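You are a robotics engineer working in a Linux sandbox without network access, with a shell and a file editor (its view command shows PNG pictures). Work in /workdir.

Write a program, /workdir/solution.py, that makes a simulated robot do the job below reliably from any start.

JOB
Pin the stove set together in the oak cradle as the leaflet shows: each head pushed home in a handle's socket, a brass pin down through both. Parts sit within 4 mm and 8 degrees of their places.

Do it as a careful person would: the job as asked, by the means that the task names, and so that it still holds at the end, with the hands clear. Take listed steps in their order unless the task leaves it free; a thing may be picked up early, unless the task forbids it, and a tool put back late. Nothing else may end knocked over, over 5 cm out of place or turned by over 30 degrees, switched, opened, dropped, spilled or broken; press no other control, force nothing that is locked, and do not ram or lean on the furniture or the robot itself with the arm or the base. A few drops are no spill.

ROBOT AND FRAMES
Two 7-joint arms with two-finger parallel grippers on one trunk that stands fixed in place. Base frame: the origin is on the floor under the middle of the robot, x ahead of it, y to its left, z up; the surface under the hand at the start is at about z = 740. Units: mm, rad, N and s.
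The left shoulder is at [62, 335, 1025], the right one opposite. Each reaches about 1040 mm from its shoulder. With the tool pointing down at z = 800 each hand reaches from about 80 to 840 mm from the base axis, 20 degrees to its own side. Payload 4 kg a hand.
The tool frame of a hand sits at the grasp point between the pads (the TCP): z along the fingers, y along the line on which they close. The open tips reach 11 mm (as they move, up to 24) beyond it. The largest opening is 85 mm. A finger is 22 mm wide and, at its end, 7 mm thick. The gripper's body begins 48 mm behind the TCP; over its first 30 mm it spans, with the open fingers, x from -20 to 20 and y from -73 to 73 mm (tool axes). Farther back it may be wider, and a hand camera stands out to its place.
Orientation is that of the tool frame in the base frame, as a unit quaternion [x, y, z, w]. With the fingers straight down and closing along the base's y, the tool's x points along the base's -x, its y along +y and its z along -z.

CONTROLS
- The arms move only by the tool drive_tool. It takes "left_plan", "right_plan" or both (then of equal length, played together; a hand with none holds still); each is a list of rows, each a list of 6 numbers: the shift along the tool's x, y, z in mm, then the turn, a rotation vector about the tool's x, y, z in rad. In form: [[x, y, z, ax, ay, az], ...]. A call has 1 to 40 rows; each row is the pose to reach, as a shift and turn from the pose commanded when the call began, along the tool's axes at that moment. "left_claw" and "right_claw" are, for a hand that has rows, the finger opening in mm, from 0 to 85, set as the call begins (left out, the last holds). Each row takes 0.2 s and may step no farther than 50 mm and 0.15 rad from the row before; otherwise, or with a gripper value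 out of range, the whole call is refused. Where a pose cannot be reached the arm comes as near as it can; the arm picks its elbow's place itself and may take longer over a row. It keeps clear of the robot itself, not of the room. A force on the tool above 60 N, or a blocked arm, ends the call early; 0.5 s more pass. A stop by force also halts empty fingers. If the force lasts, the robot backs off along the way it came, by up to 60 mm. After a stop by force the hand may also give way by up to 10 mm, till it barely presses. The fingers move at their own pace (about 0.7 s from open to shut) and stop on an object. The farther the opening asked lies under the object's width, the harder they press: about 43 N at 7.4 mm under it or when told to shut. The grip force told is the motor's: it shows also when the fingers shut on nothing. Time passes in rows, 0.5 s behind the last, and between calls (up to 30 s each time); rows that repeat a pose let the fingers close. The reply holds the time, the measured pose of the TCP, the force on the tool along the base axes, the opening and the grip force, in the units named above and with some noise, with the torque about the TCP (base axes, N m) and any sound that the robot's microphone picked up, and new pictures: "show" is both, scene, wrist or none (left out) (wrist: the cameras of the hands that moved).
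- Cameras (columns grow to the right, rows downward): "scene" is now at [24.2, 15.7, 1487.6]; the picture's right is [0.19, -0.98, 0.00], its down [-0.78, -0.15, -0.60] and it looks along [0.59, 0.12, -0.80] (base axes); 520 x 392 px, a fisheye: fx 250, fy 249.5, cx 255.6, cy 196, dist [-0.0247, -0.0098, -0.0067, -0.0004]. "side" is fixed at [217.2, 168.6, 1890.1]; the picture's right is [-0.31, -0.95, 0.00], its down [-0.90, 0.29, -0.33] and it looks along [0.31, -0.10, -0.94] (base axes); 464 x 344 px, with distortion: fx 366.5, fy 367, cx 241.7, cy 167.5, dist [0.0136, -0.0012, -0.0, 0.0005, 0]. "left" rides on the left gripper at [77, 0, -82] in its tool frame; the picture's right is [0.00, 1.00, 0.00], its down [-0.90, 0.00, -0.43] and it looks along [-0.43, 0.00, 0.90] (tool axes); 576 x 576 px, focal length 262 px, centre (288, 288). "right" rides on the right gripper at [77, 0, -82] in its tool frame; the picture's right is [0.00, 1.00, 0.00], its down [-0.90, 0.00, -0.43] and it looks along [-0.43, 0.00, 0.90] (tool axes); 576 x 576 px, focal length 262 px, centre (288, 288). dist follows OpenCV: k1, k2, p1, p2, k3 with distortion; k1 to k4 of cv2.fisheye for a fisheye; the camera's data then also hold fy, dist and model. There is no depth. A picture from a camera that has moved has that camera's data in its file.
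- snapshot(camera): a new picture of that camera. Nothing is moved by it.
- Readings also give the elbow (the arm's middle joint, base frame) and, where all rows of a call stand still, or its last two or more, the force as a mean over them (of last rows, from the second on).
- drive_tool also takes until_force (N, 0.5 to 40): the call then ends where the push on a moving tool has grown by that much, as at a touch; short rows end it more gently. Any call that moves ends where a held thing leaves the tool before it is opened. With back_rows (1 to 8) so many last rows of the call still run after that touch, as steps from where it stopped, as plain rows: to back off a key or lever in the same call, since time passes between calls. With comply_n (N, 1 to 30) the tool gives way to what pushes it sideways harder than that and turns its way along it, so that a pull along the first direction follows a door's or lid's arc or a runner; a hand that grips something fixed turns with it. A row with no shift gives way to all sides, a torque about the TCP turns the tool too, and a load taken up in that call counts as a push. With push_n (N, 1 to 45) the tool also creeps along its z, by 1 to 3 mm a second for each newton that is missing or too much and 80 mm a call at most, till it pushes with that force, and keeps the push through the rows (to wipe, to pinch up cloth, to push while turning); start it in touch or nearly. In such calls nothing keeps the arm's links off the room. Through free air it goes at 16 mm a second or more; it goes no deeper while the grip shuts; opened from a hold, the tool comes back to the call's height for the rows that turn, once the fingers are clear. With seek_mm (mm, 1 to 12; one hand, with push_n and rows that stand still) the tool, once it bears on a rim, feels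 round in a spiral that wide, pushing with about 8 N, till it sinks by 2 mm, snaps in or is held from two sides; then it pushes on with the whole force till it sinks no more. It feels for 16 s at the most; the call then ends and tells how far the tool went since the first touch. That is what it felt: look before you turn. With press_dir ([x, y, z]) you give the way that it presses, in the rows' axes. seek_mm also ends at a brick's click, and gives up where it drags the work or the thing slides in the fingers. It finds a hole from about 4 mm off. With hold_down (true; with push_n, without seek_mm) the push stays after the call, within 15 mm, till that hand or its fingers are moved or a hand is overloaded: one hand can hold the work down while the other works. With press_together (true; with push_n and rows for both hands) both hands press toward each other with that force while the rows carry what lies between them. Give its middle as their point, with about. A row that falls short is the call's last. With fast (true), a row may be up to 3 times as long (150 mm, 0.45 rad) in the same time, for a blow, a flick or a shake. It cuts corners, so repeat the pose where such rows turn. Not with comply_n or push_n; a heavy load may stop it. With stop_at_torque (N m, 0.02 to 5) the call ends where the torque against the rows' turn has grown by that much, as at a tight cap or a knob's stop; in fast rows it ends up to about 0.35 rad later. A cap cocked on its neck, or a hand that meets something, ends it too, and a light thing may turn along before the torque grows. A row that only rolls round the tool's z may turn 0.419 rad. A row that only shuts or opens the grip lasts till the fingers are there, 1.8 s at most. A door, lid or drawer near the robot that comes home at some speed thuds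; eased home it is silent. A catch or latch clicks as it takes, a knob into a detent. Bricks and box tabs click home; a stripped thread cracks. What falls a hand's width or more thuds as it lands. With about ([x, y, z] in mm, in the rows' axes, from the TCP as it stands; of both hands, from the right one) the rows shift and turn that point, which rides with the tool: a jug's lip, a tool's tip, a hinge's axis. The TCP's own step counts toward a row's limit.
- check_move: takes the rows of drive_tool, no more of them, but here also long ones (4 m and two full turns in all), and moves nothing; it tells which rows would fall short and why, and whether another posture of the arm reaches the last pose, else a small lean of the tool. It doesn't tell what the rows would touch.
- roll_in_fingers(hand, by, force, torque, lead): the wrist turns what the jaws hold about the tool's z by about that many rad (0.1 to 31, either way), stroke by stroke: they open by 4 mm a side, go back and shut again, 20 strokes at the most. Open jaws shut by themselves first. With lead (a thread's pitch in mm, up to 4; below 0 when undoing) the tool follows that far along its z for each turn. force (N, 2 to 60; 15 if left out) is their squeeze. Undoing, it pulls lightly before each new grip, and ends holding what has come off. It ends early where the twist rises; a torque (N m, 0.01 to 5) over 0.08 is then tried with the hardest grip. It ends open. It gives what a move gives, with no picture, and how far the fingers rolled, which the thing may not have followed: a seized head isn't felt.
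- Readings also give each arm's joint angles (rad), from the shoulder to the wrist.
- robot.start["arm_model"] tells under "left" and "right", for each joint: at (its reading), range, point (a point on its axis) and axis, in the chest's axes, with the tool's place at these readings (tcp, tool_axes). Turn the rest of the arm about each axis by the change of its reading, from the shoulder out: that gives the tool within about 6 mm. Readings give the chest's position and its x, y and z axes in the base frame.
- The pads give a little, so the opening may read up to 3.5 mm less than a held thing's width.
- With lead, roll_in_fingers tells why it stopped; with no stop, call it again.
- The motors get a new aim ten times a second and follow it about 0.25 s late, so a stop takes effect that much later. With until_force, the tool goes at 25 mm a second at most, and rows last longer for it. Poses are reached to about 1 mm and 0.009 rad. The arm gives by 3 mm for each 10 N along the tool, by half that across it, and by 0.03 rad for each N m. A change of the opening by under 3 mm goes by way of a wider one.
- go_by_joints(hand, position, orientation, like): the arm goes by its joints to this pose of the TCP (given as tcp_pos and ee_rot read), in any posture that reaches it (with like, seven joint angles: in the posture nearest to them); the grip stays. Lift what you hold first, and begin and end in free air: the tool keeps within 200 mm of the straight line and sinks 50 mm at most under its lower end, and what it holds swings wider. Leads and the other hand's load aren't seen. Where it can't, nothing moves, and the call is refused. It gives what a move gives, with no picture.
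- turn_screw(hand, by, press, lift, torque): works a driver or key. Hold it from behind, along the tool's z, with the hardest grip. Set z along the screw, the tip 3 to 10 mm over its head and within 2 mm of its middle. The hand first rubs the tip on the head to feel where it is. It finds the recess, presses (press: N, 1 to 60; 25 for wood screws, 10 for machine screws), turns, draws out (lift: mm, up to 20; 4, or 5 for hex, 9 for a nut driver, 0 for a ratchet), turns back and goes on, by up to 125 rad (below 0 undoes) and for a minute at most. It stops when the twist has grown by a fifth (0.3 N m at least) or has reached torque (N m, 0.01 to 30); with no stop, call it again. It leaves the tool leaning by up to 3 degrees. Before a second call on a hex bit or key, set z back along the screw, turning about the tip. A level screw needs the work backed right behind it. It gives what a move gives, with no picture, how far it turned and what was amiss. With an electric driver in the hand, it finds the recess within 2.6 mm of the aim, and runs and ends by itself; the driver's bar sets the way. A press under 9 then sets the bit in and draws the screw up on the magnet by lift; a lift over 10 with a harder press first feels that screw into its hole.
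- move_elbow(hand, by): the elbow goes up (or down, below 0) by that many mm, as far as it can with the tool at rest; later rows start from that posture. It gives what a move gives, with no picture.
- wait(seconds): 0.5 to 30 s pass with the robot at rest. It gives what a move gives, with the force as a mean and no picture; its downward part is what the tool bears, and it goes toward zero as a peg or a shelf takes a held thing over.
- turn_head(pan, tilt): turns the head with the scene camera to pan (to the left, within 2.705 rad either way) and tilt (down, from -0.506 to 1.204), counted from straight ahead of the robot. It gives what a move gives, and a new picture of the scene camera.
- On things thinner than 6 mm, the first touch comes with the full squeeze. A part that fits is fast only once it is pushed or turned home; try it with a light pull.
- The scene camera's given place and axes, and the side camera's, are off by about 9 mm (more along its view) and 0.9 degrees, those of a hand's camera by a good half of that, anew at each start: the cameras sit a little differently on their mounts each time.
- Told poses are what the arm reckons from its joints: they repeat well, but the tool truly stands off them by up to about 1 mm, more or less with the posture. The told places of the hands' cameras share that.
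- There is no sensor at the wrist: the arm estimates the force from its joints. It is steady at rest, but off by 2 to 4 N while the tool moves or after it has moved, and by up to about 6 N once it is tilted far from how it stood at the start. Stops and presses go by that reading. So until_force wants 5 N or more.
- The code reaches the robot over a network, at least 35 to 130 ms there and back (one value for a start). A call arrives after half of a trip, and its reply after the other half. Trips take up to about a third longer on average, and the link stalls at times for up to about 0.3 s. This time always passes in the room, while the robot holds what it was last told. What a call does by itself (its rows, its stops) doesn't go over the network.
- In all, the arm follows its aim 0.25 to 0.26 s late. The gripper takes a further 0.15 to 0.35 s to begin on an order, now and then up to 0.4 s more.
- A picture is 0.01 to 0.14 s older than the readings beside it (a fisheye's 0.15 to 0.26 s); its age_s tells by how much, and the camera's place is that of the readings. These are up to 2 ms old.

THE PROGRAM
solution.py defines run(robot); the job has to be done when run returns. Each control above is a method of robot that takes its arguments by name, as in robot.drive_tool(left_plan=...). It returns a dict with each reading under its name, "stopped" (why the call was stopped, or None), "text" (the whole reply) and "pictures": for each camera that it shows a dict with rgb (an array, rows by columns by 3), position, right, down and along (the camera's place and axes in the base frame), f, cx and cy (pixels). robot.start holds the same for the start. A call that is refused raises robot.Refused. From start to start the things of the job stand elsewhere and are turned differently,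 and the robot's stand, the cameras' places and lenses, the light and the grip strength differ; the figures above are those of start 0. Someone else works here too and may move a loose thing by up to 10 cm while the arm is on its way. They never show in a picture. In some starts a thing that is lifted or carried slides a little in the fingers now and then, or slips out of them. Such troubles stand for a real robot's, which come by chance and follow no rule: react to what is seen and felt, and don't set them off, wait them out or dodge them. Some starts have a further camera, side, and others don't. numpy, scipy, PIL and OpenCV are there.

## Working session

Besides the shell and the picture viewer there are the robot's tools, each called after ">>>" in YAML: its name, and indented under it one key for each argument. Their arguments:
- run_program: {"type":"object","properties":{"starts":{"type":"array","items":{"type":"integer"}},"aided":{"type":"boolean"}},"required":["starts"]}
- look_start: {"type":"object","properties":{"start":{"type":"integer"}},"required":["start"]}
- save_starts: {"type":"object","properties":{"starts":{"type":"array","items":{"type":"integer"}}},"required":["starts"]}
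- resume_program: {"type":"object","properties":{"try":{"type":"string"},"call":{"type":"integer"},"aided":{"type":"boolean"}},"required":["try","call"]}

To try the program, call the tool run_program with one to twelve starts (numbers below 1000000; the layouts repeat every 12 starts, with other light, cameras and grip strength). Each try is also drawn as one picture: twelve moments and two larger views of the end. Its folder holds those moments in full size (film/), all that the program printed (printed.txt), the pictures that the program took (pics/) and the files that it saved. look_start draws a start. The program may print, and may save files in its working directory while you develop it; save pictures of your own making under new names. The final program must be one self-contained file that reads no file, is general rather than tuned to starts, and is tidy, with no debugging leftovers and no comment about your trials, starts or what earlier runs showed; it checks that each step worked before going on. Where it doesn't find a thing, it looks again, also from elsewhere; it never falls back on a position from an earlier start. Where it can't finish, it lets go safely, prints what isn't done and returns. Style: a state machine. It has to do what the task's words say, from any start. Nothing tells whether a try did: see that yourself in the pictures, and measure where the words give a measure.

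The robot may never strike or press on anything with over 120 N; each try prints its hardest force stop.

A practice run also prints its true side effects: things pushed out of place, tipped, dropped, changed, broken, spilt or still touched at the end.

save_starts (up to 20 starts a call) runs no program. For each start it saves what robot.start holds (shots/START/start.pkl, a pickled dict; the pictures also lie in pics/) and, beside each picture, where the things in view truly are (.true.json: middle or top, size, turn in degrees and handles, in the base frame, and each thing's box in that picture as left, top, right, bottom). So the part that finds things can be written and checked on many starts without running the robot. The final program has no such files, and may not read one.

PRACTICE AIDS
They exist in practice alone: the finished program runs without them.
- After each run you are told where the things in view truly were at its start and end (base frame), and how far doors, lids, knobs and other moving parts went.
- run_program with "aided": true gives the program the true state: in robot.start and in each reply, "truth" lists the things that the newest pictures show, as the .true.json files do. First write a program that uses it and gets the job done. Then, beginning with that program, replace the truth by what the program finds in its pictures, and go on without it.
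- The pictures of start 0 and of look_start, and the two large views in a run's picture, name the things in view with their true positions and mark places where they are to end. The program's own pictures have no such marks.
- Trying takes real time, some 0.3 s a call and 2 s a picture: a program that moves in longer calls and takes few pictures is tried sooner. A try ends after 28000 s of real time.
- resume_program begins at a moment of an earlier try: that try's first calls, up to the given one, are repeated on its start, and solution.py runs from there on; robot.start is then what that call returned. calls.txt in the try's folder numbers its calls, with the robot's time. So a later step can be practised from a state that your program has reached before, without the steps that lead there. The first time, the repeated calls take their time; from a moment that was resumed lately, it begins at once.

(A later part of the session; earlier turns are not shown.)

```bash
cd /workdir && ls runs/029_start83; for d in runs/02[4-9]_*; do s=${d##*start}; l=$(cat $d/*.txt $d/*.log 2>/dev/null | grep -E "isn't in the fingers" | sed -E "s/.*the (.*) isn't.*/\1/" | tr '\n' ','); [ -n "$l" ] && echo "${d#runs/} L$((s%12)) $l"; done
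```

```text
calls.txt
dev.txt
film
film.png
fits.pkl
log.pkl
pics
printed.txt
scenes.pkl
solution.py
024_start29 L5 handle,
024_start33 L9 handle,broom head,
024_start34 L10 handle,shovel head,shovel head,
024_start35 L11 pin,pin,pin,
025_start24 L0 poker head,pin,
025_start30 L6 broom head,
025_start32 L8 broom head,broom head,
025_start46 L10 poker head,
027_start48 L0 handle,broom head,
027_start50 L2 pin,pin,
027_start52 L4 handle,handle,handle,handle,
027_start58 L10 handle,
028_start61 L1 handle,broom head,
028_start62 L2 pin,pin,
028_start64 L4 broom head,
028_start65 L5 handle,
028_start70 L10 broom head,
028_start71 L11 handle,handle,pin,
029_start77 L5 broom head,
```

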